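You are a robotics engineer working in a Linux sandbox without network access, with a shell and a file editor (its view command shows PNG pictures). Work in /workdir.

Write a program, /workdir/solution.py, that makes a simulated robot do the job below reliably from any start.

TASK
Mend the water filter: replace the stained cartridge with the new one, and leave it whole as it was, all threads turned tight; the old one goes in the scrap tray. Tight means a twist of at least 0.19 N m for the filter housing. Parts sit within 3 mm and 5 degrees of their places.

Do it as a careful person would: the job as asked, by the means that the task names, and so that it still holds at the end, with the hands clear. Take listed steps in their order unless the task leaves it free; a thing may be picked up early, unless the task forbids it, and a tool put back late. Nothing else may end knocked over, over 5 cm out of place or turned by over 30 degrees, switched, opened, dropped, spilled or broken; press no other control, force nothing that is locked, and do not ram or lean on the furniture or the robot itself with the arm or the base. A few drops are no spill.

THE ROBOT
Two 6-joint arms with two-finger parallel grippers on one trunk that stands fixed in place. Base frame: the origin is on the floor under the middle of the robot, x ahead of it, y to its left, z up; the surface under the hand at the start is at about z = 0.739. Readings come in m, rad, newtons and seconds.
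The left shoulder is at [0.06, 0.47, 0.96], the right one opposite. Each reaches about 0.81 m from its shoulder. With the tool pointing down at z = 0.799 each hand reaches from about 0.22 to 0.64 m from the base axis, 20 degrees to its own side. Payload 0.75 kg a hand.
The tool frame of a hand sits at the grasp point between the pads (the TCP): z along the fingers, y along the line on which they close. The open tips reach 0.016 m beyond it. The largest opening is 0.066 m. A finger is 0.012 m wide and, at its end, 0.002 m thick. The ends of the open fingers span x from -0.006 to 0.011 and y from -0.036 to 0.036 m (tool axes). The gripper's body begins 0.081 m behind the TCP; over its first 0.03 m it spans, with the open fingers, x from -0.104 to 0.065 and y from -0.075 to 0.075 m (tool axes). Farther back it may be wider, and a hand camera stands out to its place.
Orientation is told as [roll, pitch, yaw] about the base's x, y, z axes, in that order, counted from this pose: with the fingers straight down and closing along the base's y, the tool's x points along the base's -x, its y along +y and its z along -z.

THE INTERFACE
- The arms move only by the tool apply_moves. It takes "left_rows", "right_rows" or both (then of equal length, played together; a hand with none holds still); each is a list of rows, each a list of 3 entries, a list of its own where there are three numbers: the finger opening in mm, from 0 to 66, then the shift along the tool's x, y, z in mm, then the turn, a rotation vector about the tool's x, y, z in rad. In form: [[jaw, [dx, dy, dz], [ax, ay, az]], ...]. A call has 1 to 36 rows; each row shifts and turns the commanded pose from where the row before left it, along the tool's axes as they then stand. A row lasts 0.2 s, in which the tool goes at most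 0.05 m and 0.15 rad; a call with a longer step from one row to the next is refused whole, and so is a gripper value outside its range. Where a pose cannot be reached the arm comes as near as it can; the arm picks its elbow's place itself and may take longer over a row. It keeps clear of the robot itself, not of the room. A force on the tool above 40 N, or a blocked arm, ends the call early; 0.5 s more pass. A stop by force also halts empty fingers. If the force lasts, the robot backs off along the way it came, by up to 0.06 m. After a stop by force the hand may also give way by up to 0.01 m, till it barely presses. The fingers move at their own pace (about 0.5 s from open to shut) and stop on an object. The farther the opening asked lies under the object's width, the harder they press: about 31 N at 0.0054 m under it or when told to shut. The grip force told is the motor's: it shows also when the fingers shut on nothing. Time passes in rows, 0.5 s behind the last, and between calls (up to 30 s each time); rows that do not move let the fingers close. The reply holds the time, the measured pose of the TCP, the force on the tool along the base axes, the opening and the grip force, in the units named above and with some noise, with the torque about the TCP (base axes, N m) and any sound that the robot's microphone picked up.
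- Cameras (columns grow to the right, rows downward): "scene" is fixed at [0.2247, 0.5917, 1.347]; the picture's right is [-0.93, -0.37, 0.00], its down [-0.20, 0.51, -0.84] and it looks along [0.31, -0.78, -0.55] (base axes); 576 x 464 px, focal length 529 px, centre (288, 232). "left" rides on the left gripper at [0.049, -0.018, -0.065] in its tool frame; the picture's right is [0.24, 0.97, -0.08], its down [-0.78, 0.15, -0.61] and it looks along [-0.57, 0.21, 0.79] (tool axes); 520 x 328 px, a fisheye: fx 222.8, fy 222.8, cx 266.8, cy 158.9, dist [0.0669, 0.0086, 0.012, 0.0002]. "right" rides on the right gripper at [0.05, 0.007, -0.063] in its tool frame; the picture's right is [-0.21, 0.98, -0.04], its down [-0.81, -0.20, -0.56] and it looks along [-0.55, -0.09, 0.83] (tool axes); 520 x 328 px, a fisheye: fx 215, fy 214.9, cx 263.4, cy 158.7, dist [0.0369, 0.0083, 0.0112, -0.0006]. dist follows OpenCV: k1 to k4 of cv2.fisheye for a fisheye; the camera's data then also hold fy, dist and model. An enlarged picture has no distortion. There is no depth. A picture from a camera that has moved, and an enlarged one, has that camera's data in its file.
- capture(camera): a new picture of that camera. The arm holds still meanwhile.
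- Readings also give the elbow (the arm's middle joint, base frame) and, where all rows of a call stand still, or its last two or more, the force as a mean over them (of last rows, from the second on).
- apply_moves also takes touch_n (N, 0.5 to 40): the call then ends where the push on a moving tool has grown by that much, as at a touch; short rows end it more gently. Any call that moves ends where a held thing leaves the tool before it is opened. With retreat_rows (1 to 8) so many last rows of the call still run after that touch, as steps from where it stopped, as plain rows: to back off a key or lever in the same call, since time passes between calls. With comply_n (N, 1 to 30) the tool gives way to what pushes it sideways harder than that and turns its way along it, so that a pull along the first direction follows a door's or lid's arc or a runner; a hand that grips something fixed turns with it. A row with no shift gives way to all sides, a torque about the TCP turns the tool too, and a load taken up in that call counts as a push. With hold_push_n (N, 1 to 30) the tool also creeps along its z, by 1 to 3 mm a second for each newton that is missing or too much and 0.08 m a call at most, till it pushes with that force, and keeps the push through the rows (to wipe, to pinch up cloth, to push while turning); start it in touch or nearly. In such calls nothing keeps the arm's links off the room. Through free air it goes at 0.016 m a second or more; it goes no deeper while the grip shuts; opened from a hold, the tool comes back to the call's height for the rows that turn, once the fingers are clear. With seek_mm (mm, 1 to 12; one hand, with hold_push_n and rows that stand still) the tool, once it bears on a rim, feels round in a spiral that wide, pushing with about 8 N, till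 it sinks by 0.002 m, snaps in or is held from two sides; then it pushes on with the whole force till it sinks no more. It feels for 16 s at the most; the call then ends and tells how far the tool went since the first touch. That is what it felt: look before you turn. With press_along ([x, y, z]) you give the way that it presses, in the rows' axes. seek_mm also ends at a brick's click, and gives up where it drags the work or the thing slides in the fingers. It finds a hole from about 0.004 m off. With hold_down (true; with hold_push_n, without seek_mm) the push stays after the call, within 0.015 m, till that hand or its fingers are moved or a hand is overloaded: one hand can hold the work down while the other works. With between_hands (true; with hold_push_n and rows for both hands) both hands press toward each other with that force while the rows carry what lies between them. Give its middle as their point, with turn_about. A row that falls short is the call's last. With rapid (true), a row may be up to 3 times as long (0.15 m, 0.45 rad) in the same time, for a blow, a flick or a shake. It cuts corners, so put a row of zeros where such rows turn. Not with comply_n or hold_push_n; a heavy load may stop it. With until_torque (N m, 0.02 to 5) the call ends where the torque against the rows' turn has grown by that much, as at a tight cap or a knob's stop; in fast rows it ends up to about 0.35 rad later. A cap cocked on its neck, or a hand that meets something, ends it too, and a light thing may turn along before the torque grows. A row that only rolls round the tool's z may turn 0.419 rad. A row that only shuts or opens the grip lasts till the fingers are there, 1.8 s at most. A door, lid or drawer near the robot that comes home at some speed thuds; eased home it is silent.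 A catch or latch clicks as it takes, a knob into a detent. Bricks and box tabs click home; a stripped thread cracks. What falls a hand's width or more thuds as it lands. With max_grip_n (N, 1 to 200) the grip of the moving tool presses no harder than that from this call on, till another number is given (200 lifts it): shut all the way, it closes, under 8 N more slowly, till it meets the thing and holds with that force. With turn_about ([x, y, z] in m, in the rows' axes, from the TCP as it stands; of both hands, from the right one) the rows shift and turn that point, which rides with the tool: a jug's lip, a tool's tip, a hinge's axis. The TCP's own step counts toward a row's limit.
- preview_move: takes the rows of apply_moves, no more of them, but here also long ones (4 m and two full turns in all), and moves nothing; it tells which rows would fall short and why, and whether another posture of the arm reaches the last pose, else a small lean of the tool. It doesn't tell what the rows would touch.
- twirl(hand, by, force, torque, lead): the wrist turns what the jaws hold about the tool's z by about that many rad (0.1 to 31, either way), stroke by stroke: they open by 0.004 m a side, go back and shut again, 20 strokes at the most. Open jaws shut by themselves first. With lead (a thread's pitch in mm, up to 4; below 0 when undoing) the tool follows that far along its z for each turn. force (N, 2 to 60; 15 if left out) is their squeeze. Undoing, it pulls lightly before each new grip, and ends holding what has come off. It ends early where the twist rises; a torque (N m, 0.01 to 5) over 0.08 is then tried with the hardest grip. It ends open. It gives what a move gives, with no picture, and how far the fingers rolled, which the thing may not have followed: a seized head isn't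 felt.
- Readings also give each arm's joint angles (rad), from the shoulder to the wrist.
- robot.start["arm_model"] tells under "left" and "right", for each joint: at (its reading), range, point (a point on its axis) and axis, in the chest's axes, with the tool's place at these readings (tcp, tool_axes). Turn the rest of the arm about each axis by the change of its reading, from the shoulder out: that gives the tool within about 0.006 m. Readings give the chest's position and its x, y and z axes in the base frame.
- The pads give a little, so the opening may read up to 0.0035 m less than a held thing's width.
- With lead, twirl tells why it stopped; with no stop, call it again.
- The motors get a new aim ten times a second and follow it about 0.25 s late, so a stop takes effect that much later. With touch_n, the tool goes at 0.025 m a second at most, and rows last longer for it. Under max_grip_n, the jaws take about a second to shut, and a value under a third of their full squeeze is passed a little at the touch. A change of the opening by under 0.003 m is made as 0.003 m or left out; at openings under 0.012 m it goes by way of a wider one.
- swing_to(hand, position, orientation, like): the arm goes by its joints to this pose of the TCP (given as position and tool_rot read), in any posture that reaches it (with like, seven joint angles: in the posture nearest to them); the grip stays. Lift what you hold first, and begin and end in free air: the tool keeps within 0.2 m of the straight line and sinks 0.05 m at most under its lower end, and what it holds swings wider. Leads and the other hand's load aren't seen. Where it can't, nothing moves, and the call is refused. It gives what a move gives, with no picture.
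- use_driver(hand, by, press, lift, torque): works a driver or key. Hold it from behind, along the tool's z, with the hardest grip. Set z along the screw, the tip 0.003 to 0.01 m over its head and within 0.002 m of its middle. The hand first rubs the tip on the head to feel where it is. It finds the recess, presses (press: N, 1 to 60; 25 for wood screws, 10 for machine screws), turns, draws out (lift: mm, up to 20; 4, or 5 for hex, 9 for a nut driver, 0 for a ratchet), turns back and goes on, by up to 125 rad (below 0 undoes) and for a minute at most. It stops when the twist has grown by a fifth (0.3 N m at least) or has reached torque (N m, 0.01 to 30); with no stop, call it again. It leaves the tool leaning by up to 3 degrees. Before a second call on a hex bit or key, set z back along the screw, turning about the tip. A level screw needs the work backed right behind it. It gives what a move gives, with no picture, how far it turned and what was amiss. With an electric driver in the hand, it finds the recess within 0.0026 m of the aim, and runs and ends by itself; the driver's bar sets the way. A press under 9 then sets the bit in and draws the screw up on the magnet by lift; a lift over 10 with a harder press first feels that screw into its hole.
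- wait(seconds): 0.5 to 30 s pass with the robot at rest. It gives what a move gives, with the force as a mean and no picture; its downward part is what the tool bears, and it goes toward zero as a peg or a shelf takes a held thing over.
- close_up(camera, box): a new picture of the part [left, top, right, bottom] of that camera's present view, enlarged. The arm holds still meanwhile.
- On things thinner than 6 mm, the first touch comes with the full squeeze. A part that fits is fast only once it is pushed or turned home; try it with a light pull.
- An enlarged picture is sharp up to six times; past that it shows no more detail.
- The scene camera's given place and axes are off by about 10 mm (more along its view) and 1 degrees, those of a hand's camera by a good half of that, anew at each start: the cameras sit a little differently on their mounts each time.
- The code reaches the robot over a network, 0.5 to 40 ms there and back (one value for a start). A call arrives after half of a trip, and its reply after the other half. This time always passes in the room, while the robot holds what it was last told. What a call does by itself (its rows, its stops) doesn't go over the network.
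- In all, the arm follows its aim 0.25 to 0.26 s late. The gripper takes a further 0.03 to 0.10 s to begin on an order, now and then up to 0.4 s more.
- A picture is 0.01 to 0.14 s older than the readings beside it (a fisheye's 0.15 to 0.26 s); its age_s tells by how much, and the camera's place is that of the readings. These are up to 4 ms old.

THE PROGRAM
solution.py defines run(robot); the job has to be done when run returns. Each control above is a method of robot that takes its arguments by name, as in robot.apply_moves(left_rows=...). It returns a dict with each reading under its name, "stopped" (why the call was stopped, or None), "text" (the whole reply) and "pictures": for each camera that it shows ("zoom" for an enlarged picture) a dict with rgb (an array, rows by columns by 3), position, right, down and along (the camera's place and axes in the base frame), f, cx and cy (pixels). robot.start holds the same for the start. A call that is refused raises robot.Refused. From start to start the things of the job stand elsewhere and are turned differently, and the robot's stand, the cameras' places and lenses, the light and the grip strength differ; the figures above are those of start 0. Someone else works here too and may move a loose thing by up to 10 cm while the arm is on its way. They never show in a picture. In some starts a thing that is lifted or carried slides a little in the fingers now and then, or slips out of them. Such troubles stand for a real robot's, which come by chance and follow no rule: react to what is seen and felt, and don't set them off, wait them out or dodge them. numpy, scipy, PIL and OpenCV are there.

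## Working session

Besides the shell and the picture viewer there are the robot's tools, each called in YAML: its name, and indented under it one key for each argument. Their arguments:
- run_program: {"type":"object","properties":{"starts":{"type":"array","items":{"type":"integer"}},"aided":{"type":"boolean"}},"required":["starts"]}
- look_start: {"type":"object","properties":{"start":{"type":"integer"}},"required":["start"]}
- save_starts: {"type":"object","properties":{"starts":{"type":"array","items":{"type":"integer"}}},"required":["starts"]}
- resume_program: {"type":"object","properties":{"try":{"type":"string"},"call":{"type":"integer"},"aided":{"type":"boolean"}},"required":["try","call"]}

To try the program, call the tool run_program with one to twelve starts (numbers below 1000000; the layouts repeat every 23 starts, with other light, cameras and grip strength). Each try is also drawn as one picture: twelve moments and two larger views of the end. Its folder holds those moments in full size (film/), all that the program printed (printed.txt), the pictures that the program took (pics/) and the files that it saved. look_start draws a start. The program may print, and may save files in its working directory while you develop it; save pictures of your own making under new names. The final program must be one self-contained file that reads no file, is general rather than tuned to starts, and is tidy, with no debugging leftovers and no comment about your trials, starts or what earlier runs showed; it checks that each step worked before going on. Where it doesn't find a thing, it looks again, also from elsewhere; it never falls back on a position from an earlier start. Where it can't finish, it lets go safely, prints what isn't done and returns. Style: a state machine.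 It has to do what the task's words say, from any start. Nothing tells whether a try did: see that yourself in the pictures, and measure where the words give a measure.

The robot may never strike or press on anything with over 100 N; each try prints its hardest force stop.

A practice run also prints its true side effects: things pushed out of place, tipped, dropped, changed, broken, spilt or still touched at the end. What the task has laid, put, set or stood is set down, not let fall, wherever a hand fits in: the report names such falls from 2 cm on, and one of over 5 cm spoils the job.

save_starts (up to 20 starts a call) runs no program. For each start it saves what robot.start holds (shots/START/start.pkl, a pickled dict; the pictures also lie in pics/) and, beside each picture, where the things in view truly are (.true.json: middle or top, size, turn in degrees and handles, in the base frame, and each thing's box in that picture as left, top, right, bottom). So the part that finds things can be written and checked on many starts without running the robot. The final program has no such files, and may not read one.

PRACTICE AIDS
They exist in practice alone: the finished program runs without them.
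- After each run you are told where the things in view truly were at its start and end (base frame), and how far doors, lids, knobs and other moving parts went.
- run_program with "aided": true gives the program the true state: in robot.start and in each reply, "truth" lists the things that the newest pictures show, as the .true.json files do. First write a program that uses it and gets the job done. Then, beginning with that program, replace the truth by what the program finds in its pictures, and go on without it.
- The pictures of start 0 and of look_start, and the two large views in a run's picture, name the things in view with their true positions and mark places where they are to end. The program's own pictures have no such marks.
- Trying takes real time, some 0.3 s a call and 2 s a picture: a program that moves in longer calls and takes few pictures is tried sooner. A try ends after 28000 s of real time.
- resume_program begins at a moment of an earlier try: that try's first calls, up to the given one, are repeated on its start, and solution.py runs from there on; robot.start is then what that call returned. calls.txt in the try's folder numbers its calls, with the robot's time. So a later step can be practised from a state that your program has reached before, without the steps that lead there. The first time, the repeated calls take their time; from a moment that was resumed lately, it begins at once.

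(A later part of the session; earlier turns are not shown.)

```bash
cd /workdir && cat src/e_calib.py src/f_cell.py
```

```text
# ------------------------------------------------------------- calibration

OFFSET_SPREAD = np.array([0.5, 1.0, 1.5, 3.0, 3.0, 4.0]) * DEG
PLAY_SPREAD = np.array([0.7, 0.2, 0.3, 0.4, 0.4, 1.0]) * DEG


def calibrate(arm, sightings, size, size_spread):
    """The filter's pose and size, and the arm's mean slack, that explain all sightings.

    A sighting holds the joint readings and the camera's pose in the filter's own
    unscaled frame.
    """
    def unpack(x):
        return pose(x[:3], rot(UP * x[3])), x[4], x[5:]

    def misses(x):
        frame, factor, offsets = unpack(x)
        result = [offsets / OFFSET_SPREAD, [(factor - size) / size_spread]]
        for joints, camera in sightings:
            hand = frame @ pose(factor * camera[:3, 3], camera[:3, :3]) @ inv(arm.mount)
            expected, slopes = arm.forward(joints + offsets)
            miss = np.r_[hand[:3, 3] - expected[:3, 3], 200 * rotvec(hand[:3, :3] @ expected[:3, :3].T)]
            scatter = (slopes * PLAY_SPREAD ** 2) @ slopes.T + np.eye(6)
            result.append(np.linalg.solve(np.linalg.cholesky(scatter), miss))
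        return np.concatenate(result)

    joints, camera = sightings[-1]
    guess = arm.forward(joints)[0] @ arm.mount @ sized(size) @ inv(camera)
    start = np.r_[guess[:3, 3], bearing(guess[:3, 0]), size, np.zeros(6)]
    solved = least_squares(misses, start, loss="soft_l1", f_scale=2.0, x_scale="jac")
    dbg('calibration worst', abs(solved.fun).max()) #D
    if abs(solved.fun).max() > 6:
        raise Trouble("the views of the filter do not agree")
    return unpack(solved.x)



# --------------------------------------------------------------- the bench

TABLE_AREA = (150, 720, -520, 380)
ON_FILTER, STANDING, FALLEN, IN_HAND = "on the filter", "standing on the table", "fallen over", "in the hand"
IN_TRAY, LOST, GIVEN_UP = "in the tray", "out of sight", "not found or out of reach"
HAND_BOXES = np.array([[(-8, -36, -5), (12, 36, 16)], [(-20, -55, -45), (20, 55, -5)],
                       [(-30, -75, -81), (30, 75, -45)], [(30, -30, -81), (65, 30, -52)],
                       [(-45, -75, -220), (65, 75, -81)], [(-104, -35, -150), (-45, 35, -81)]], float)


class Part:
    """A round part and where it is.

    `band` is the width of its blue ends. `grip` is counted from its foot; `seat`, and
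    `entry` where it first meets its mate, from the table.
    """

    def __init__(self, name, top, foot, band, grip, seat, entry, squeeze):
        self.name, self.top, self.foot, self.band = name, top, foot, band
        self.grip, self.seat, self.entry, self.squeeze = grip, seat, entry, squeeze
        self.radius, _, self.height = top[-1].corners.max(0)
        self.body = lathe((self.radius, 0), (self.radius, self.height))
        self.place = ON_FILTER
        self.pose = self.in_hand = None

    def held_across(self):
        return self.in_hand[2, 2] > -0.95


class Bench:
    """What is known of the things on the bench, and how the hands keep clear of them."""

    def __init__(self, robot):
        self.link = Link(robot)
        self.right, self.left = Arm(self.link, "right"), Arm(self.link, "left")
        self.old, self.new = (Part(name, CARTRIDGE_TOP, CARTRIDGE_FOOT, 8, 97, DECK, SPIGOT_TOP, 25)
                              for name in ("stained cartridge", "new cartridge"))
        self.cap = Part("centring cap", CAP_TOP, [], 0, 19, 131.8, 139.8, 22)
        self.housing = Part("housing", HOUSING_TOP, HOUSING_FOOT, 22, 120, DECK + 0.3, 145.0, 200)
        self.new.place = LOST
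        self.parts = [self.old, self.new, self.cap, self.housing]
        self.holds = {self.right: None, self.left: None}
        self.size, self.floor = 1.03, 739.0
        self.base = self.tray = self.tray_shape = None
        self.ground, self.room, self.backdrop = np.zeros((0, 3)), np.zeros(0), np.zeros((0, 4))

    def scaled(self, frame):
        return frame @ sized(self.size)

    def level(self, height):
        """The filter's own frame, this high up its axis."""
        return self.base @ pose(UP * height * self.size)

    def along(self, part, share):
        """The point on the part's axis at this share of its height."""
        return carry(self.scaled(part.pose), UP * part.height * share)

    def offset(self, part):
        """Where the part's foot lies from its seat, in the filter's axes."""
        return carry(inv(self.level(part.seat)), part.pose[:3, 3])

    def lies_in_tray(self, part):
        ends = carry(inv(self.tray), [self.along(part, 0), self.along(part, 1)])
        dbg('ends in tray', ends.ravel(), corners_of(self.tray_shape).max(0)) #D
        return (abs(ends) < corners_of(self.tray_shape).max(0) + UP * 10).all() and np.ptp(ends[:, 2]) < 22

    def filter_shape(self):
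        fitted = [part for part in self.parts if part.place == ON_FILTER and part is not self.holds[self.right]]
        if not fitted:
            return [screen((26, DECK), (26, NECK_TOP))] + BLOCK
        return lifted(fitted[-1].top, fitted[-1].seat) + [screen((29, DECK))] + BLOCK

    def obstacles(self, but=None):
        """Balls (x, y, z, radius) that fill the filter and the parts on the table."""
        tower = corners_of(self.filter_shape())[:, 2].max()
        balls = [(self.base, (x, y, 16), 17) for x in np.linspace(-112, 39, 9) for y in np.linspace(-41, 41, 5)]
        balls += [(self.base, (0, 0, z), 32) for z in np.linspace(25, tower - 20, 7)]
        balls += [(self.base, point, 9) for point in TAP_LINE]
        for part in self.parts:
            if part.place in (STANDING, FALLEN) and part is not but:
                balls += [(part.pose, (0, 0, z), part.radius + 2) for z in np.linspace(10, part.height - 10, 7)]
        return np.array([(*carry(self.scaled(frame), point), radius * self.size) for frame, point, radius in balls])

    def clutter(self, but=None):
        """The obstacles, the tray's rim, and what stands behind the filter."""
        length, width, height = corners_of(self.tray_shape).max(0)
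        steps = np.linspace(-1, 1, 17)
        rim = [(*carry(self.tray, (length * x, width * y, height - 4)), 4)
               for x in steps for y in steps if max(abs(x), abs(y)) == 1]
        beyond = (abs(carry(inv(self.tray), self.backdrop[:, :3])[:, :2]) > (length + 20, width + 20)).any(1)
        return np.r_[self.obstacles(but), rim, self.backdrop[beyond]]

    def gaps(self, hand, balls):
        """For each box of the open hand, its least gap to the balls or (but for the fingers) the table."""
        local = carry(inv(hand), np.concatenate([balls[:, :3] - UP * rise for rise in (0, 50, 100)]))[:, None]
        beyond = np.maximum(HAND_BOXES[:, 0] - local, local - HAND_BOXES[:, 1])
        gaps = norm(np.maximum(beyond, 0), axis=2) + np.minimum(beyond.max(2), 0) - np.tile(balls[:, 3:], (3, 1))
        heights = (HAND_BOXES[2:] * hand[2, :3]).min(1).sum(1) + hand[2, 3] - self.floor
        return np.minimum(gaps.min(0), np.r_[np.inf, np.inf, heights])

    def free_spots(self, part):
        """Bare places within the right hand's reach, and how well each suits; the housing leaves one for the cap."""
        balls = self.obstacles(but=part)
        reach = norm(self.ground[:, :2] - self.right.shoulder[:2], axis=1)
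        gaps = norm(self.ground[:, None, :2] - balls[:, :2], axis=2) - balls[:, 3]
        usable = (self.room > 36) & (gaps.min(1) > 36) & (reach > 240) & (reach < 540)
        if not usable.any():
            raise Trouble("no free place is seen on the table")
        spots, room = self.ground[usable], self.room[usable] - 45
        gap = gaps[usable][:, balls[:, 2] > self.floor + 60].min(1)
        for other in self.parts:
            if other.place == FALLEN:
                gap = np.minimum(gap, norm(spots - self.along(other, 0.5), axis=1) - 70)
        score = np.minimum(room, gap - 115)
        if part is self.housing and self.cap.place == ON_FILTER:
            left_for_cap = np.minimum(score, norm(spots[:, None] - spots, axis=2) - 145).max(1)
            score = np.minimum(np.minimum(room, gap - 75), left_for_cap) + 0.05 * room
        return spots, score

    def travel(self, arm, goal):
        """Takes the hand to the goal, over whatever stands in the way."""
        here, part, balls = arm.pose(), self.holds[arm], self.obstacles()
        load = np.r_[[UP * TIP], carry(self.scaled(part.in_hand), part.body) if part else np.zeros((0, 3))]
        hang = max(-(load @ frame[2, :3]).min() for frame in (here, goal))
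        path = np.linspace(here[:2, 3], goal[:2, 3], 20)
        gaps = norm(path[:, None] - balls[:, :2], axis=2).min(0) - balls[:, 3]
        tops = balls[:, 2] + balls[:, 3]
        wide = max(here[2, 2], goal[2, 2]) > -0.94 or (part and part.held_across())
        height = max(np.max(tops[gaps < (170 if wide else 70)] + 15, initial=self.floor + 50) + hang,
                     np.max(tops[gaps < 135] - 35, initial=self.floor))
        over = [arm.leaning(raised(frame, height - frame[2, 3])) for frame in (here, goal) if frame[2, 3] < height]
        direct = norm(path[-1] - path[0]) < 25 and norm(rotvec(goal[:3, :3] @ here[:3, :3].T)) < 0.3
        arm.move(*([] if direct else over), goal)

    def rest(self, arm):
        if norm(arm.pose()[:3, 3] - REST[arm.side][:3, 3]) > 40:
            self.travel(arm, REST[arm.side])

    def make_way(self, arm):
        """Rests the other arm."""
        self.rest(self.left if arm is self.right else self.right)


class Lookout(Bench):
    """The looks that keep the knowledge of the bench up to date."""

    def look(self, arm, box=NEAR_BOX):
        """A picture; what the hand holds is measured in it."""
        view, part = arm.look(box), self.holds[arm]
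        if part:
            self.check_grip(arm)
            if not part.held_across():
                self.see_held(view, part)
            part.pose = arm.pose() @ part.in_hand
            view.covers.append(view.pixels(carry(self.scaled(part.pose), part.body)))
        return view

    def gripping(self, arm):
        return abs(arm.opening() - 2 * self.holds[arm].radius * self.size + 1) < 6 and arm.jaw == 0

    def check_grip(self, arm):
        if not self.gripping(arm):
            raise Trouble(f"the {self.holds[arm].name} is not in the {arm.side} hand")

    def see_held(self, view, part):
        frame = self.scaled(self.right.pose() @ part.in_hand)
        fit = view.refine(part.top + part.foot, frame, reaches=NEAR)
        if not fit.good():
            dbg('held first', fit.shares, fit.counts) #D
            tops = [view.refine(part.top, view.slide(part.top, frame @ pose(-UP * slid), 8.0), tilt=8 * DEG)
                    for slid in (0, 6, 12)]
            fit = max(tops, key=lambda top: top.shares[-1])
            if part.foot:
                fit = best_of([fit_ends(view, part.top, part.foot, fit.pose, 5 * DEG)], 0.5) or fit
        dbg_fit(view, 'held ' + part.name, part.top + part.foot, fit) #D
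        if not fit.good(0.5):
            raise Trouble(f"the {part.name} is not seen in the hand")
        dbg('   slid', (inv(self.right.pose()) @ rigid(fit.pose))[:3, 3] - part.in_hand[:3, 3]) if norm((inv(self.right.pose()) @ rigid(fit.pose))[:3, 3] - part.in_hand[:3, 3]) > 3.5 else 0 #D
        part.in_hand = inv(self.right.pose()) @ rigid(fit.pose)

    def see_filter(self, view, shape=None):
        """Finds the filter near where it was. Tells whether it is there."""
        shape, frame = shape or self.filter_shape(), self.scaled(self.base)
        fits = [view.refine(shape, start, reaches=reaches, tilt=2 * DEG)
                for start in (frame, view.slide(shape, frame, 25.0)) for reaches in (FAR, NEAR)]
        fit = best_of([fit for fit in fits if angle_between(fit.pose[:3, 2], UP) < 6 * DEG], count=15)
        dbg_fit(view, 'filter', shape, fit) #D
        if fit:
            self.base = rigid(fit.pose)
        return fit is not None

    def see_top(self, view, part, frame, reach=15.0, expected=True):
        """Finds the part's top near where `frame` puts it. Tells whether it is there."""
        start = view.slide(part.top, self.scaled(frame), reach)
        fit = view.refine(part.top, start, reaches=NEAR, tilt=0.2 * DEG)
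        if not fit.good(0.85) and norm(frame[:2, 3] - self.base[:2, 3]) < 20:
            fit = view.refine(part.top, fit.pose, reaches=NEAR, tilt=6 * DEG)
            fit.pose = self.scaled(pose(carry(fit.pose, UP * part.grip) - UP * part.grip * self.size))
        distance = norm(carry(fit.pose, UP * part.height) - view.camera[:3, 3])
        share = 0.85 if not expected else 0.55 if part is self.cap else 0.75
        found = fit.good(share) and abs(fit.pose[2, 3] - frame[2, 3]) < 6 + 0.07 * distance
        dbg_fit(view, 'top ' + part.name + str(found), part.top, fit) #D
        if found:
            part.pose = rigid(fit.pose)
        return found

    def see_fitted(self, view, part):
        """Finds the filter and, on its own, the part that is uppermost on it."""
        tower = screen((30, DECK), (part.radius + 2, part.seat + part.height + 8))
        return self.see_filter(view, [tower] + BLOCK) and any(
            self.see_top(view, part, self.level(part.seat + high), 10.0, high < 5) for high in (2, 15))

    def see_standing(self, view, part):
        """Finds the part upright, where it was or anywhere else on the table or the filter's deck."""
        if part.place == STANDING:
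            x, y, z = part.pose[:3, 3]
            if self.see_top(view, part, pose((x, y, z if z > self.floor + 20 else self.floor)), 20.0):
                return True
        taken = [self.base] + [other.pose for other in self.parts if other.place == STANDING and other is not part]
        height, eye = part.height * self.size, view.camera[:3, 3]
        for step in (0, DECK):
            level = self.floor + step * self.size + height
            for top in view.discs(part.top[-1].colour, part.radius * self.size, level, TABLE_AREA):
                foot = eye + (top - eye) * (level - eye[2]) / (top[2] - eye[2]) - UP * height
                on_deck = beside_block(carry(inv(self.scaled(self.base)), foot)) < 0
                if on_deck == (step > 0) and all(norm(foot[:2] - frame[:2, 3]) > 38 for frame in taken):
                    if self.see_top(view, part, pose(foot), 5.0, expected=False):
                        part.pose = pose(foot) if norm(top - eye) > 200 else part.pose
                        return True
        return False

    def see_dropped_cap(self, view):
        """Finds the cap, level or tipped, and which way up it lies. Tells whether it is in the picture."""
        cap = self.cap
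        middles = [self.along(cap, 0.25)] + view.discs("grey", cap.radius * self.size, self.floor + 20, TABLE_AREA)
        tipped = [rot(heading(yaw) * 34 * DEG) for yaw in np.arange(0, 360, 45) * DEG]
        for turns, tilt in (([np.eye(3)], 0.2 * DEG), (tipped, 8 * DEG)):
            frames = [self.scaled(pose(middle, turn @ FINGERS_DOWN)) @ pose(-UP * 3)
                      for middle in middles for turn in turns]
            fits = [view.refine(CAP_RIM, view.slide(CAP_RIM, frame, 15.0), tilt=tilt) for frame in frames]
            fit = best_of([fit for fit in fits if -12 < fit.pose[2, 3] - self.floor < DECK + 45], 0.75, 12)
            dbg_fit(view, 'dropped cap', CAP_RIM, fit) #D
            if fit:
                upright = fit.pose @ pose(UP * corners_of(CAP_RIM)[:, 2].max(), FINGERS_DOWN)
                cap.pose = rigid(fit.pose if looks_hollow(view, fit.pose) else upright)
                dbg('   cap at', cap.pose[:3, 3], cap.pose[:3, 2]) #D
                return True
        return False

    def looks_like(self, view, part, frame):
        """Whether what lies at `frame` is this cartridge by its stain, or the housing the right way round."""
        if part is self.housing:
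            foot, top = housing_bands(view, frame)
            return top > foot
        axis = carry(frame, np.outer(np.linspace(0.25, 0.75, 9) * part.height, UP))
        return (np.median(view.sample(view.tint("red"), view.pixels(axis))) > 0.06) == (part is self.old)

    def see_side(self, view, part, frames):
        """Finds the part on its side, near one of these poses. Tells whether it is there."""
        fits = [view.refine(part.top + part.foot, frame, tilt=10 * DEG) for frame in frames]
        level = self.floor + part.radius * self.size
        fit = best_of([fit for fit in fits if fit.counts.min() >= 8 and abs(fit.pose[2, 2]) < 0.6
                       and -20 < carry(fit.pose, UP * part.height / 2)[2] - level < 60
                       and self.looks_like(view, part, fit.pose)], 0.7)
        dbg_fit(view, 'lying ' + part.name, part.top + part.foot, fit) #D
        if fit:
            part.pose = rigid(fit.pose)
        return fit is not None

    def see_lying(self, view, part):
        """Finds the part on its side, where it was or anywhere else in the picture."""
        if part.pose is None:
            return False
        if part is self.cap:
            return self.see_dropped_cap(view)
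        before, lay = self.scaled(part.pose), abs(part.pose[2, 2]) < 0.6
        if lay and self.see_side(view, part, [before, view.slide(part.top + part.foot, before, 25.0)]):
            return True
        radius, length, band = self.size * np.array([part.radius, part.height, part.band])
        guesses = [self.scaled(guess) for height in (0, DECK)
                   for guess in lying_guesses(view, radius, length, band, self.floor + height + radius, TABLE_AREA)]
        if not self.see_side(view, part, guesses):
            return False
        way = before[:3, 2] if lay else (self.along(part, 0.5) - before[:3, 3]) * (1, 1, 0)
        if part is not self.housing and way @ part.pose[:3, 2] < 0:
            part.pose = self.end_for_end(part)
        return True

    def end_for_end(self, part):
        return part.pose @ pose(UP * part.height * self.size, FINGERS_DOWN)

    def see_tray(self, view):
        """Finds the tray again, where it was or shoved aside."""
        fit = (best_of([view.refine(self.tray_shape, view.slide(self.tray_shape, self.tray, 30.0))], count=20)
               or find_moved(view, self.tray_shape, self.tray))
        dbg_fit(view, 'tray', self.tray_shape, fit) #D
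        if fit:
            eye, rim = view.camera[:3, 3], carry(fit.pose, UP * TRAY_RIM)
            rim = eye + (rim - eye) * (self.floor + TRAY_RIM - eye[2]) / (rim[2] - eye[2])
            dbg('tray shift', rim - UP * TRAY_RIM - self.tray[:3, 3]) #D
            self.tray = pose(rim - UP * TRAY_RIM, rot(UP * bearing(fit.pose[:3, 0])))
        return fit is not None

    def viewpoints(self, arm, point):
        """Yields wide pictures from more and more places over and around a point."""
        self.make_way(arm)
        for dx, dy in ((0, 0), (-90, 0), (0, -130), (0, 130), (90, -70), (90, 70), (-90, -200), (-90, 200)):
            y = np.clip(point[1] + dy, *((-420, 60) if arm is self.right else (0, 380)))
            self.travel(arm, arm.facing(np.array([np.clip(point[0] + dx, 280, 560), y, self.floor]), 310.0))
            yield self.look(arm, WIDE_BOX)

    def search_filter(self):
        for view in self.viewpoints(self.right, self.base[:3, 3]):
            frame = self.scaled(self.base)
            fit = find_moved(view, self.filter_shape(), frame) or find_moved(view, BLOCK, frame)
            dbg_fit(view, 'search filter', BLOCK, fit) #D
            if fit:
                self.base = rigid(fit.pose)
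                return
        raise Trouble("the filter is not found")

    def search_tray(self):
        for view in self.viewpoints(self.left, self.base[:3, 3] + (80, 280, 0)):
            found = find_tray(view, self.floor, TABLE_AREA)
            if found:
                self.travel(self.left, self.left.facing(found[0][:3, 3], 310.0))
                found = find_tray(self.look(self.left, WIDE_BOX), self.floor, around(found[0], 190))
            if found and found[3]:
                self.tray, self.tray_shape = found[0], tray_shape(*found[1:3])
                dbg('tray', self.tray[:3, 3], bearing(self.tray[:3, 0]) / DEG, found[1:]) #D
                return
        raise Trouble("the tray is not found")

    def search_part(self, part):
        """Looks for a part on the filter, fallen over and upright on the table. Tells where it is."""
        right, last = self.right, (self.base if part.pose is None else part.pose)[:3, 3]
        mates = [self.old, self.new] if part in (self.old, self.new) else [part]
        if norm(last[:2] - self.base[:2, 3]) < 60 and all(mate.place != ON_FILTER for mate in mates):
            self.search_filter()
            self.travel(right, right.leaning(right.upright(self.level(part.seat + part.height + 65)[:3, 3])))
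            if self.see_fitted(self.look(right), part):
                return ON_FILTER
        arms = [right, self.left] if part is self.old else [right]
        for arm in sorted(arms, key=lambda arm: norm(arm.shoulder - last)):
            for view in self.viewpoints(arm, last):
                dbg_fit(view, 'search', None, None) #D
                for see, place in ((self.see_lying, FALLEN), (self.see_standing, STANDING)):
                    if see(view, part) and see(self.look(arm, arm.box_on(self.along(part, 0.5), part.height)), part):
                        return IN_TRAY if part is self.old and self.lies_in_tray(part) else place
        return GIVEN_UP

    def map_table(self):
        """Looks over the table beside the filter: what stands there and where it is bare."""
        self.make_way(self.right)
        self.travel(self.right, self.right.facing(self.base[:3, 3] + (-20, -140, 0), 320.0))
        view = self.look(self.right, WIDE_BOX)
        base = raised(self.base, self.floor - self.base[2, 3])
        self.ground, self.room = free_table(view, base, self.size, TABLE_AREA)
        for part in self.parts:
            if part.place in (STANDING, LOST) and self.see_standing(view, part):
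                part.place = STANDING

    def note_backdrop(self):
        """Takes what is not bare table behind the filter to rise steeply from its edge."""
        behind = (self.room < -35) & (self.ground[:, 0] > self.base[0, 3] + 70)
        ground, depth = self.ground[behind][::3], -self.room[behind][::3]
        self.backdrop = np.c_[ground + np.outer(np.minimum(1.4 * depth, 250), UP), np.zeros(len(ground))]
```

```bash
cd /workdir && cat src/g_hands.py
```

```text
# ---------------------------------------------------------------- handling


# A grip on a fallen part: at what share of its height; the hand's yaw (None: along the part), its
# tilt towards the part's foot and its lean sideways; how far aside of the part it comes down; and
# how far the part's axis lies beyond the grasp point.
Grip = namedtuple("Grip", "share yaw tilt lean aside depth")


def crowding(gaps):
    return np.maximum(15 - gaps, 0).sum()


def best_reached(arm, options):
    """Of options (score, pose, ...), the best whose pose the arm reaches; or None."""
    return next((option for option in sorted(options, key=first, reverse=True) if arm.reaches(option[1])), None)


class Handling(Lookout):
    """Taking, setting down and fitting the parts."""

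    def grip_pose(self, part, roll):
        """Where the right hand holds an upright part from above."""
        hand = self.right.upright(carry(self.scaled(part.pose), UP * part.grip), roll)
        axes = swing(UP, part.pose[:3, 2]) @ hand[:3, :3]
        return self.right.leaning(pose(hand[:3, 3] - axes[:, 0], axes))

    def cross_pose(self, part, frame, grip, back=0.0, out=1.8):
        """Where a hand is, `back` from its grip on a part that lies at `frame` and `out` times as far aside."""
        axis = frame[:3, 2] if grip.yaw is None else heading(grip.yaw)
        side = rot(axis * grip.lean) @ unit(np.cross(UP, axis))
        square = pose(carry(self.scaled(frame), UP * part.height * grip.share), np.c_[-axis, side, np.cross(side, axis)])
        return square @ pose((0, out * grip.aside, -back), rot([0, grip.tilt, 0])) @ pose((-2, 0, -grip.depth))

    def holding_pose(self, part, frame, roll=0.0):
        """Where the right hand is when the part that it holds stands at `frame`."""
        hand = self.right.upright(frame[:3, 3], roll)
        held = hand @ part.in_hand
        return pose(frame[:3, 3], swing(held[:3, 2], frame[:3, 2])) @ pose(-held[:3, 3]) @ hand

    def sight(self, arm, part):
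        """Finds the part under the hand; if it is not there, it counts as lost."""
        see = {ON_FILTER: self.see_fitted, STANDING: self.see_standing, FALLEN: self.see_lying}[part.place]
        if not see(self.look(arm, LONG_BOX if part.place == FALLEN else NEAR_BOX), part):
            part.place = LOST
            raise Trouble(f"the {part.name} is not seen where it was")

    def hover(self, part, roll=0.0):
        """Looks at an upright part from close above."""
        arm = self.right
        self.make_way(arm)
        if part.place == ON_FILTER:
            high = 0 if part.pose is None else np.clip(self.offset(part)[2] - 8, 0, 15)
            part.pose = self.level(part.seat + 4 + high)
        self.travel(arm, arm.leaning(arm.upright(self.along(part, 1) + UP * 45, arm.joints()[5].clip(-2.9, 2.9))))
        if abs(arm.joints()[5] - roll) > 0.2:
            arm.roll(roll - arm.joints()[5])
        self.sight(arm, part)

    def centre(self, arm, part, aim):
        """Brings the hand by eye to the pose that `aim` gives for the part. Tells how much deeper it ends."""
        for slack in np.arange(10) * 0.2 + (0.7 if part is self.housing else 2.0 if part.place == FALLEN else 1.0):
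            miss = inv(aim()) @ arm.pose()
            dbg('  grasp miss', miss[:3, 3], rotvec(miss[:3, :3]) / DEG) #D
            if norm(miss[:3, 3] * (0.7, 1, 0.2)) < slack and norm(miss[:2, 2]) < slack * DEG:
                return miss[2, 3]
            if norm(miss[:2, 3]) > 25 and part.place != FALLEN:
                self.travel(arm, arm.leaning(raised(aim(), 20)))
            else:
                arm.settle(aim())
            self.sight(arm, part)
        raise Trouble(f"the hand could not be centred over the {part.name}")

    def grasp(self, part, roll=0.0):
        """Centres the right hand over an upright part, comes down and shuts on it."""
        arm, clear = self.right, TIP + (part.height - part.grip) * self.size + 8
        self.hover(part, roll)
        deep = self.centre(arm, part, lambda: self.grip_pose(part, roll) @ pose(-UP * clear))
        arm.move(pose(self.grip_pose(part, roll)[:3, 2] * (clear - deep)) @ arm.pose(), pace=4.0)
        self.shut(arm, part)

    def side_grips(self, arm, part):
        """Yields (cost, the part's pose, grip) for a part on its side; a cartridge's two ends are alike.

        The right hand tilts so that it can stand the part up. A hand that comes down aside
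        first rolls the part off what it lies against.
        """
        slim, aside = part is not self.housing, OPEN / 2 + 3 - part.radius * self.size
        frames = [part.pose, self.end_for_end(part)] if slim else [part.pose]
        tilts = np.array([30, 20, 10] if arm is self.right else [0, 20, -20]) * DEG
        for frame, share, tilt, lean, way in itertools.product(
                frames, (0.4, 0.53, 0.66, 0.79), tilts, np.arange(-12, 13, 6) * DEG, (0, 1, -1) if slim else [0]):
            cost = 20 * abs(tilt - tilts[0]) + 30 * abs(lean) + 8 * abs(way) + 30 * abs(share - 0.53)
            yield cost + 15 * (frame is not part.pose), frame, Grip(share, None, tilt, lean, way * aside, 6)

    def cap_grips(self):
        """Yields the same for the cap; an upturned one can be tipped over only from a tilted grip."""
        axis = self.cap.pose[:3, 2]
        costs = {0: 0, 25: 10, -25: 10, -38: 15} if axis[2] > 0 else {38: 0, 0: 25, 20: 30, -25: 30}
        for yaw, (tilt, cost) in itertools.product(np.arange(0, 360, 15) * DEG, costs.items()):
            askew = norm(axis[:2]) - heading(yaw) @ axis
            yield cost + 300 * askew, self.cap.pose, Grip(0.6, yaw, tilt * DEG, 0, 0, 13 if axis[2] > 0 else 8)

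    def choose_grip(self, arm, part):
        """The best way to grip a fallen part: (score, the hand's pose, the part's pose, grip); or None."""
        balls, options = self.clutter(but=part), []
        for cost, frame, grip in self.cap_grips() if part is self.cap else self.side_grips(arm, part):
            goal = self.cross_pose(part, frame, grip)
            gaps = self.gaps(goal, balls)
            if gaps.min() > -12:
                options.append((-crowding(gaps) - cost - arm.strain(goal), goal, frame, grip))
        return best_reached(arm, options)

    def pick_up_fallen(self, arm, part, grip):
        """Centres a hand over a fallen part, shuts on it and lifts it."""
        clear = min(part.radius, part.height / 2) * self.size + 22
        self.make_way(arm)
        self.travel(arm, arm.leaning(raised(self.cross_pose(part, part.pose, grip, clear, 1), 50)))
        self.sight(arm, part)
        self.centre(arm, part, lambda: self.cross_pose(part, part.pose, grip, clear, 1))
        path = ((21, 1), (21, 2.4), (21, 1.8), (0, 1.8))
        arm.move(*[self.cross_pose(part, part.pose, grip, back, out) for back, out in path], pace=4.0)
        part.pose = pose(arm.pose()[:3, 1] * 1.8 * grip.aside) @ part.pose
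        self.shut(arm, part)
        part.place = IN_HAND
        arm.move(arm.leaning(raised(arm.pose(), 50)), pace=6.0)

    def shut(self, arm, part):
        arm.set_jaw(0, max_grip_n=part.squeeze)
        self.holds[arm], part.in_hand = part, inv(arm.pose()) @ part.pose
        self.check_grip(arm)

    def let_go(self, arm, place, opening=OPEN):
        """Opens the hand and draws it back off the part."""
        part, self.holds[arm] = self.holds[arm], None
        part.pose, part.place = arm.pose() @ part.in_hand, place
        arm.set_jaw(opening)
        arm.draw_back()

    def draw_up(self, part, rise):
        """Draws the held part up along the filter's axis."""
        arm, hand, pivot = self.right, self.right.pose(), self.level(part.entry)[:3, 3]
        arm.move(*[arm.leaning(pose(self.base[:3, 2] * height) @ hand, pivot)
                   for height in np.linspace(0, rise, int(rise / 10) + 2)[1:]], pace=5.0)

    def lift_off(self, part):
        """Draws the held part off the filter, keeping it on the axis by eye."""
        part.place, part.pose = IN_HAND, self.right.pose() @ part.in_hand
        start = part.seat + self.offset(part)[2] / self.size + 20
        self.draw_up(part, 20.0)
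        for height in np.arange(part.entry + 27, start + 5, -20.0)[::-1]:
            self.watch_filter()
            dbg('  lift', self.offset(part)) #D
            self.right.move(self.over_filter(part, height), pace=4.0)

    def clear_roll(self, part):
        """The wrist's roll at which the hand best keeps clear of what is beside a standing part."""
        balls = self.obstacles(but=part)
        return min(np.arange(-6, 7) * 0.45,
                   key=lambda roll: crowding(self.gaps(self.grip_pose(part, roll), balls)) + 3 * abs(roll))

    def pick_up(self, part):
        """Takes an upright part clear of what it is on, and sees how it sits in the hand."""
        arm = self.right
        if self.holds[arm] is not part:
            self.grasp(part, self.clear_roll(part) if part.place == STANDING else 0.0)
        part.pose = arm.pose() @ part.in_hand
        *aside, height = self.offset(part)
        if norm(aside) < 20 and height < (part.entry - part.seat) * self.size + 8:
            self.lift_off(part)
        elif part.place != IN_HAND:
            part.place = IN_HAND
            arm.move(arm.leaning(raised(arm.pose(), 25)), pace=6.0)
        self.look(arm)

    def touch_down(self, arm, goal):
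        """Lowers what the hand holds, from just over the goal, until it is borne."""
        arm.move(raised(goal, 14), pace=6.0)
        if not arm.press([raised(goal, height) for height in np.arange(11, -28, -2.5)]):
            raise Trouble(f"the {self.holds[arm].name} met nothing to stand on")

    def stance(self, part):
        """A free pose on the table for the part in the right hand, and the wrist's roll to set it there."""
        spots, scores = self.free_spots(part)
        if not part.held_across():
            return pose(spots[scores.argmax()]), 0.0
        end = pose(UP * KNOB_TOP * self.size, FINGERS_DOWN) if part.in_hand[2, 2] > 0.5 else pose()
        balls, options = self.clutter(), []
        for k, roll in itertools.product(np.argsort(scores)[::-1][:60:3], np.arange(-165, 180, 15) * DEG):
            frame = pose(spots[k]) @ end
            goal = self.holding_pose(part, frame, roll)
            gaps = np.minimum(self.gaps(goal, balls), self.gaps(goal @ pose(-UP * 50), balls))
            options.append((scores[k] - crowding(gaps - 15) - self.right.strain(goal), goal, frame, roll))
        best = best_reached(self.right, options)
        if not best:
            raise Trouble(f"there is no room to stand the {part.name} up")
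        dbg('stand', best[0], best[3], self.right.posture(best[1], self.right.joints())) #D
        return best[2:]

    def set_down(self, part):
        arm, (frame, roll) = self.right, self.stance(part)
        dbg('spot', part.name, frame[:3, 3]) #D
        self.travel(arm, raised(self.holding_pose(part, frame, roll), 35))
        self.look(arm)
        self.touch_down(arm, self.holding_pose(part, frame, roll))
        self.let_go(arm, STANDING if frame[2, 2] > 0 else FALLEN)

    def tip_cap_over(self):
        """Sets the upturned cap rim first onto the standing housing, where the hand can come in level."""
        arm, cap, balls, options = self.right, self.cap, self.clutter(but=self.housing), []
        top = np.r_[self.housing.pose[:2, 3], self.floor + self.housing.height * self.size]
        for yaw in np.arange(0, 360, 10) * DEG:
            hand = pose(axes=pointing(yaw, 100 * DEG))
            rim = carry(self.scaled(hand @ cap.in_hand), cap.body)
            goal = pose(top + 15 * heading(yaw) - rim[rim[:, 2].argmin()]) @ hand
            gaps = np.minimum(self.gaps(goal, balls), self.gaps(goal @ pose(-UP * 50), balls))
            if gaps.min() > 0:
                options.append((-crowding(gaps - 15) - arm.strain(goal), goal))
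        best = best_reached(arm, options)
        if not best:
            raise Trouble("there is no room to turn the centring cap over")
        dbg('tip', best[0], arm.posture(best[1], arm.joints())) #D
        self.travel(arm, raised(best[1], 40))
        self.touch_down(arm, best[1])
        self.let_go(arm, STANDING)
        cap.pose = pose(top)

    def laying_pose(self, frame):
        """Where the left hand has the stained cartridge lying along the frame's x, clear of the tap."""
        arm, old, balls, options = self.left, self.old, self.obstacles(), []
        for way, shift, lean in itertools.product((1, -1), (0, -15, 15), np.arange(-30, 31, 3) * DEG):
            along = way * frame[:3, 0]
            axes = pointing(bearing(-along * old.in_hand[0, 2]))
            axes = rot(along * lean) @ swing(axes @ old.in_hand[:3, 2], along) @ axes
            middle = carry(frame, (0, shift, old.radius * self.size))
            goal = pose(middle - axes @ carry(self.scaled(old.in_hand), UP * old.height / 2), axes)
            cost = 30 * abs(lean) + 0.2 * abs(shift) + 2 * angle_between(axes[:, 0], arm.pose()[:3, 0])
            options.append((min(self.gaps(goal, balls).min(), 30) - cost, goal))
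        best = best_reached(arm, options)
        if not best:
            raise Trouble("the tray is out of reach")
        dbg('lay', best[0], best[1][:3, 2]) #D
        return best[1]

    def lay_down(self, frame):
        """Lays the stained cartridge from the left hand onto the frame's middle."""
        arm, goal = self.left, self.laying_pose(frame)
        self.travel(arm, arm.leaning(raised(goal, 200)))
        arm.move(raised(goal, 70), pace=15.0)
        arm.move(raised(goal, 45), pace=6.0)
        self.touch_down(arm, goal)
        self.let_go(arm, LOST, arm.opening() + 10)
        arm.move(arm.leaning(raised(arm.pose(), 100)))
        arm.set_jaw(OPEN)

    def over_filter(self, part, height):
        """The hand's pose that has the held part's foot at this height on the filter's axis."""
        return self.right.leaning(self.holding_pose(part, self.level(height)),
                                  self.level(max(height, part.entry))[:3, 3])

    def watch_filter(self):
        """Sees the held part and the filter in one picture."""
        view = self.look(self.right)
        return self.see_filter(view) or self.see_filter(view, BLOCK)

    def line_up(self, part, height, settle=True):
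        """Brings the held part's foot onto the filter's axis by eye."""
        for slack in 0.8 + 0.2 * np.arange(8):
            if not self.watch_filter():
                raise Trouble("the filter is not seen under the hand")
            goal = self.over_filter(part, height)
            miss = inv(goal @ part.in_hand) @ part.pose
            dbg('  line up', miss[:3, 3], rotvec(miss[:3, :3]) / DEG, 'in hand', part.in_hand[:3, 3]) #D
            if norm(miss[:3, 3] * (1, 1, 0.25)) < slack and norm(miss[:2, 2]) < 1.5 * DEG:
                return
            if settle:
                self.right.settle(goal)
            else:
                self.right.move(goal, pace=1.0)

    def lower(self, part, heights, force=5.0):
        """Lowers the held part along the filter's axis. Tells at what height its foot ends."""
        self.right.press([self.over_filter(part, height) for height in heights], force)
        self.watch_filter()
        dbg('lowered', self.offset(part), round(angle_between(part.pose[:3, 2], self.base[:3, 2]) / DEG, 1)) #D
        return part.seat + self.offset(part)[2] / self.size

    def insert(self, part, depth):
        """Sets the held part onto the filter until its foot is down at `depth`."""
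        arm = self.right
        self.travel(arm, self.over_filter(part, part.entry + 35))
        if not self.watch_filter():
            self.search_filter()
            self.travel(arm, self.over_filter(part, part.entry + 35))
        for _ in range(4):
            self.line_up(part, part.entry + 5)
            height = self.lower(part, np.arange(part.entry - 2, depth - 16, -3.0))
            if depth + 2.5 < height < part.entry - 4:
                height = self.lower(part, np.arange(height - 2, depth - 10, -2.0), 10.0)
            if height < depth + 2.5:
                return
            self.lift_off(part)
        raise Trouble(f"the {part.name} does not go onto the filter")
```

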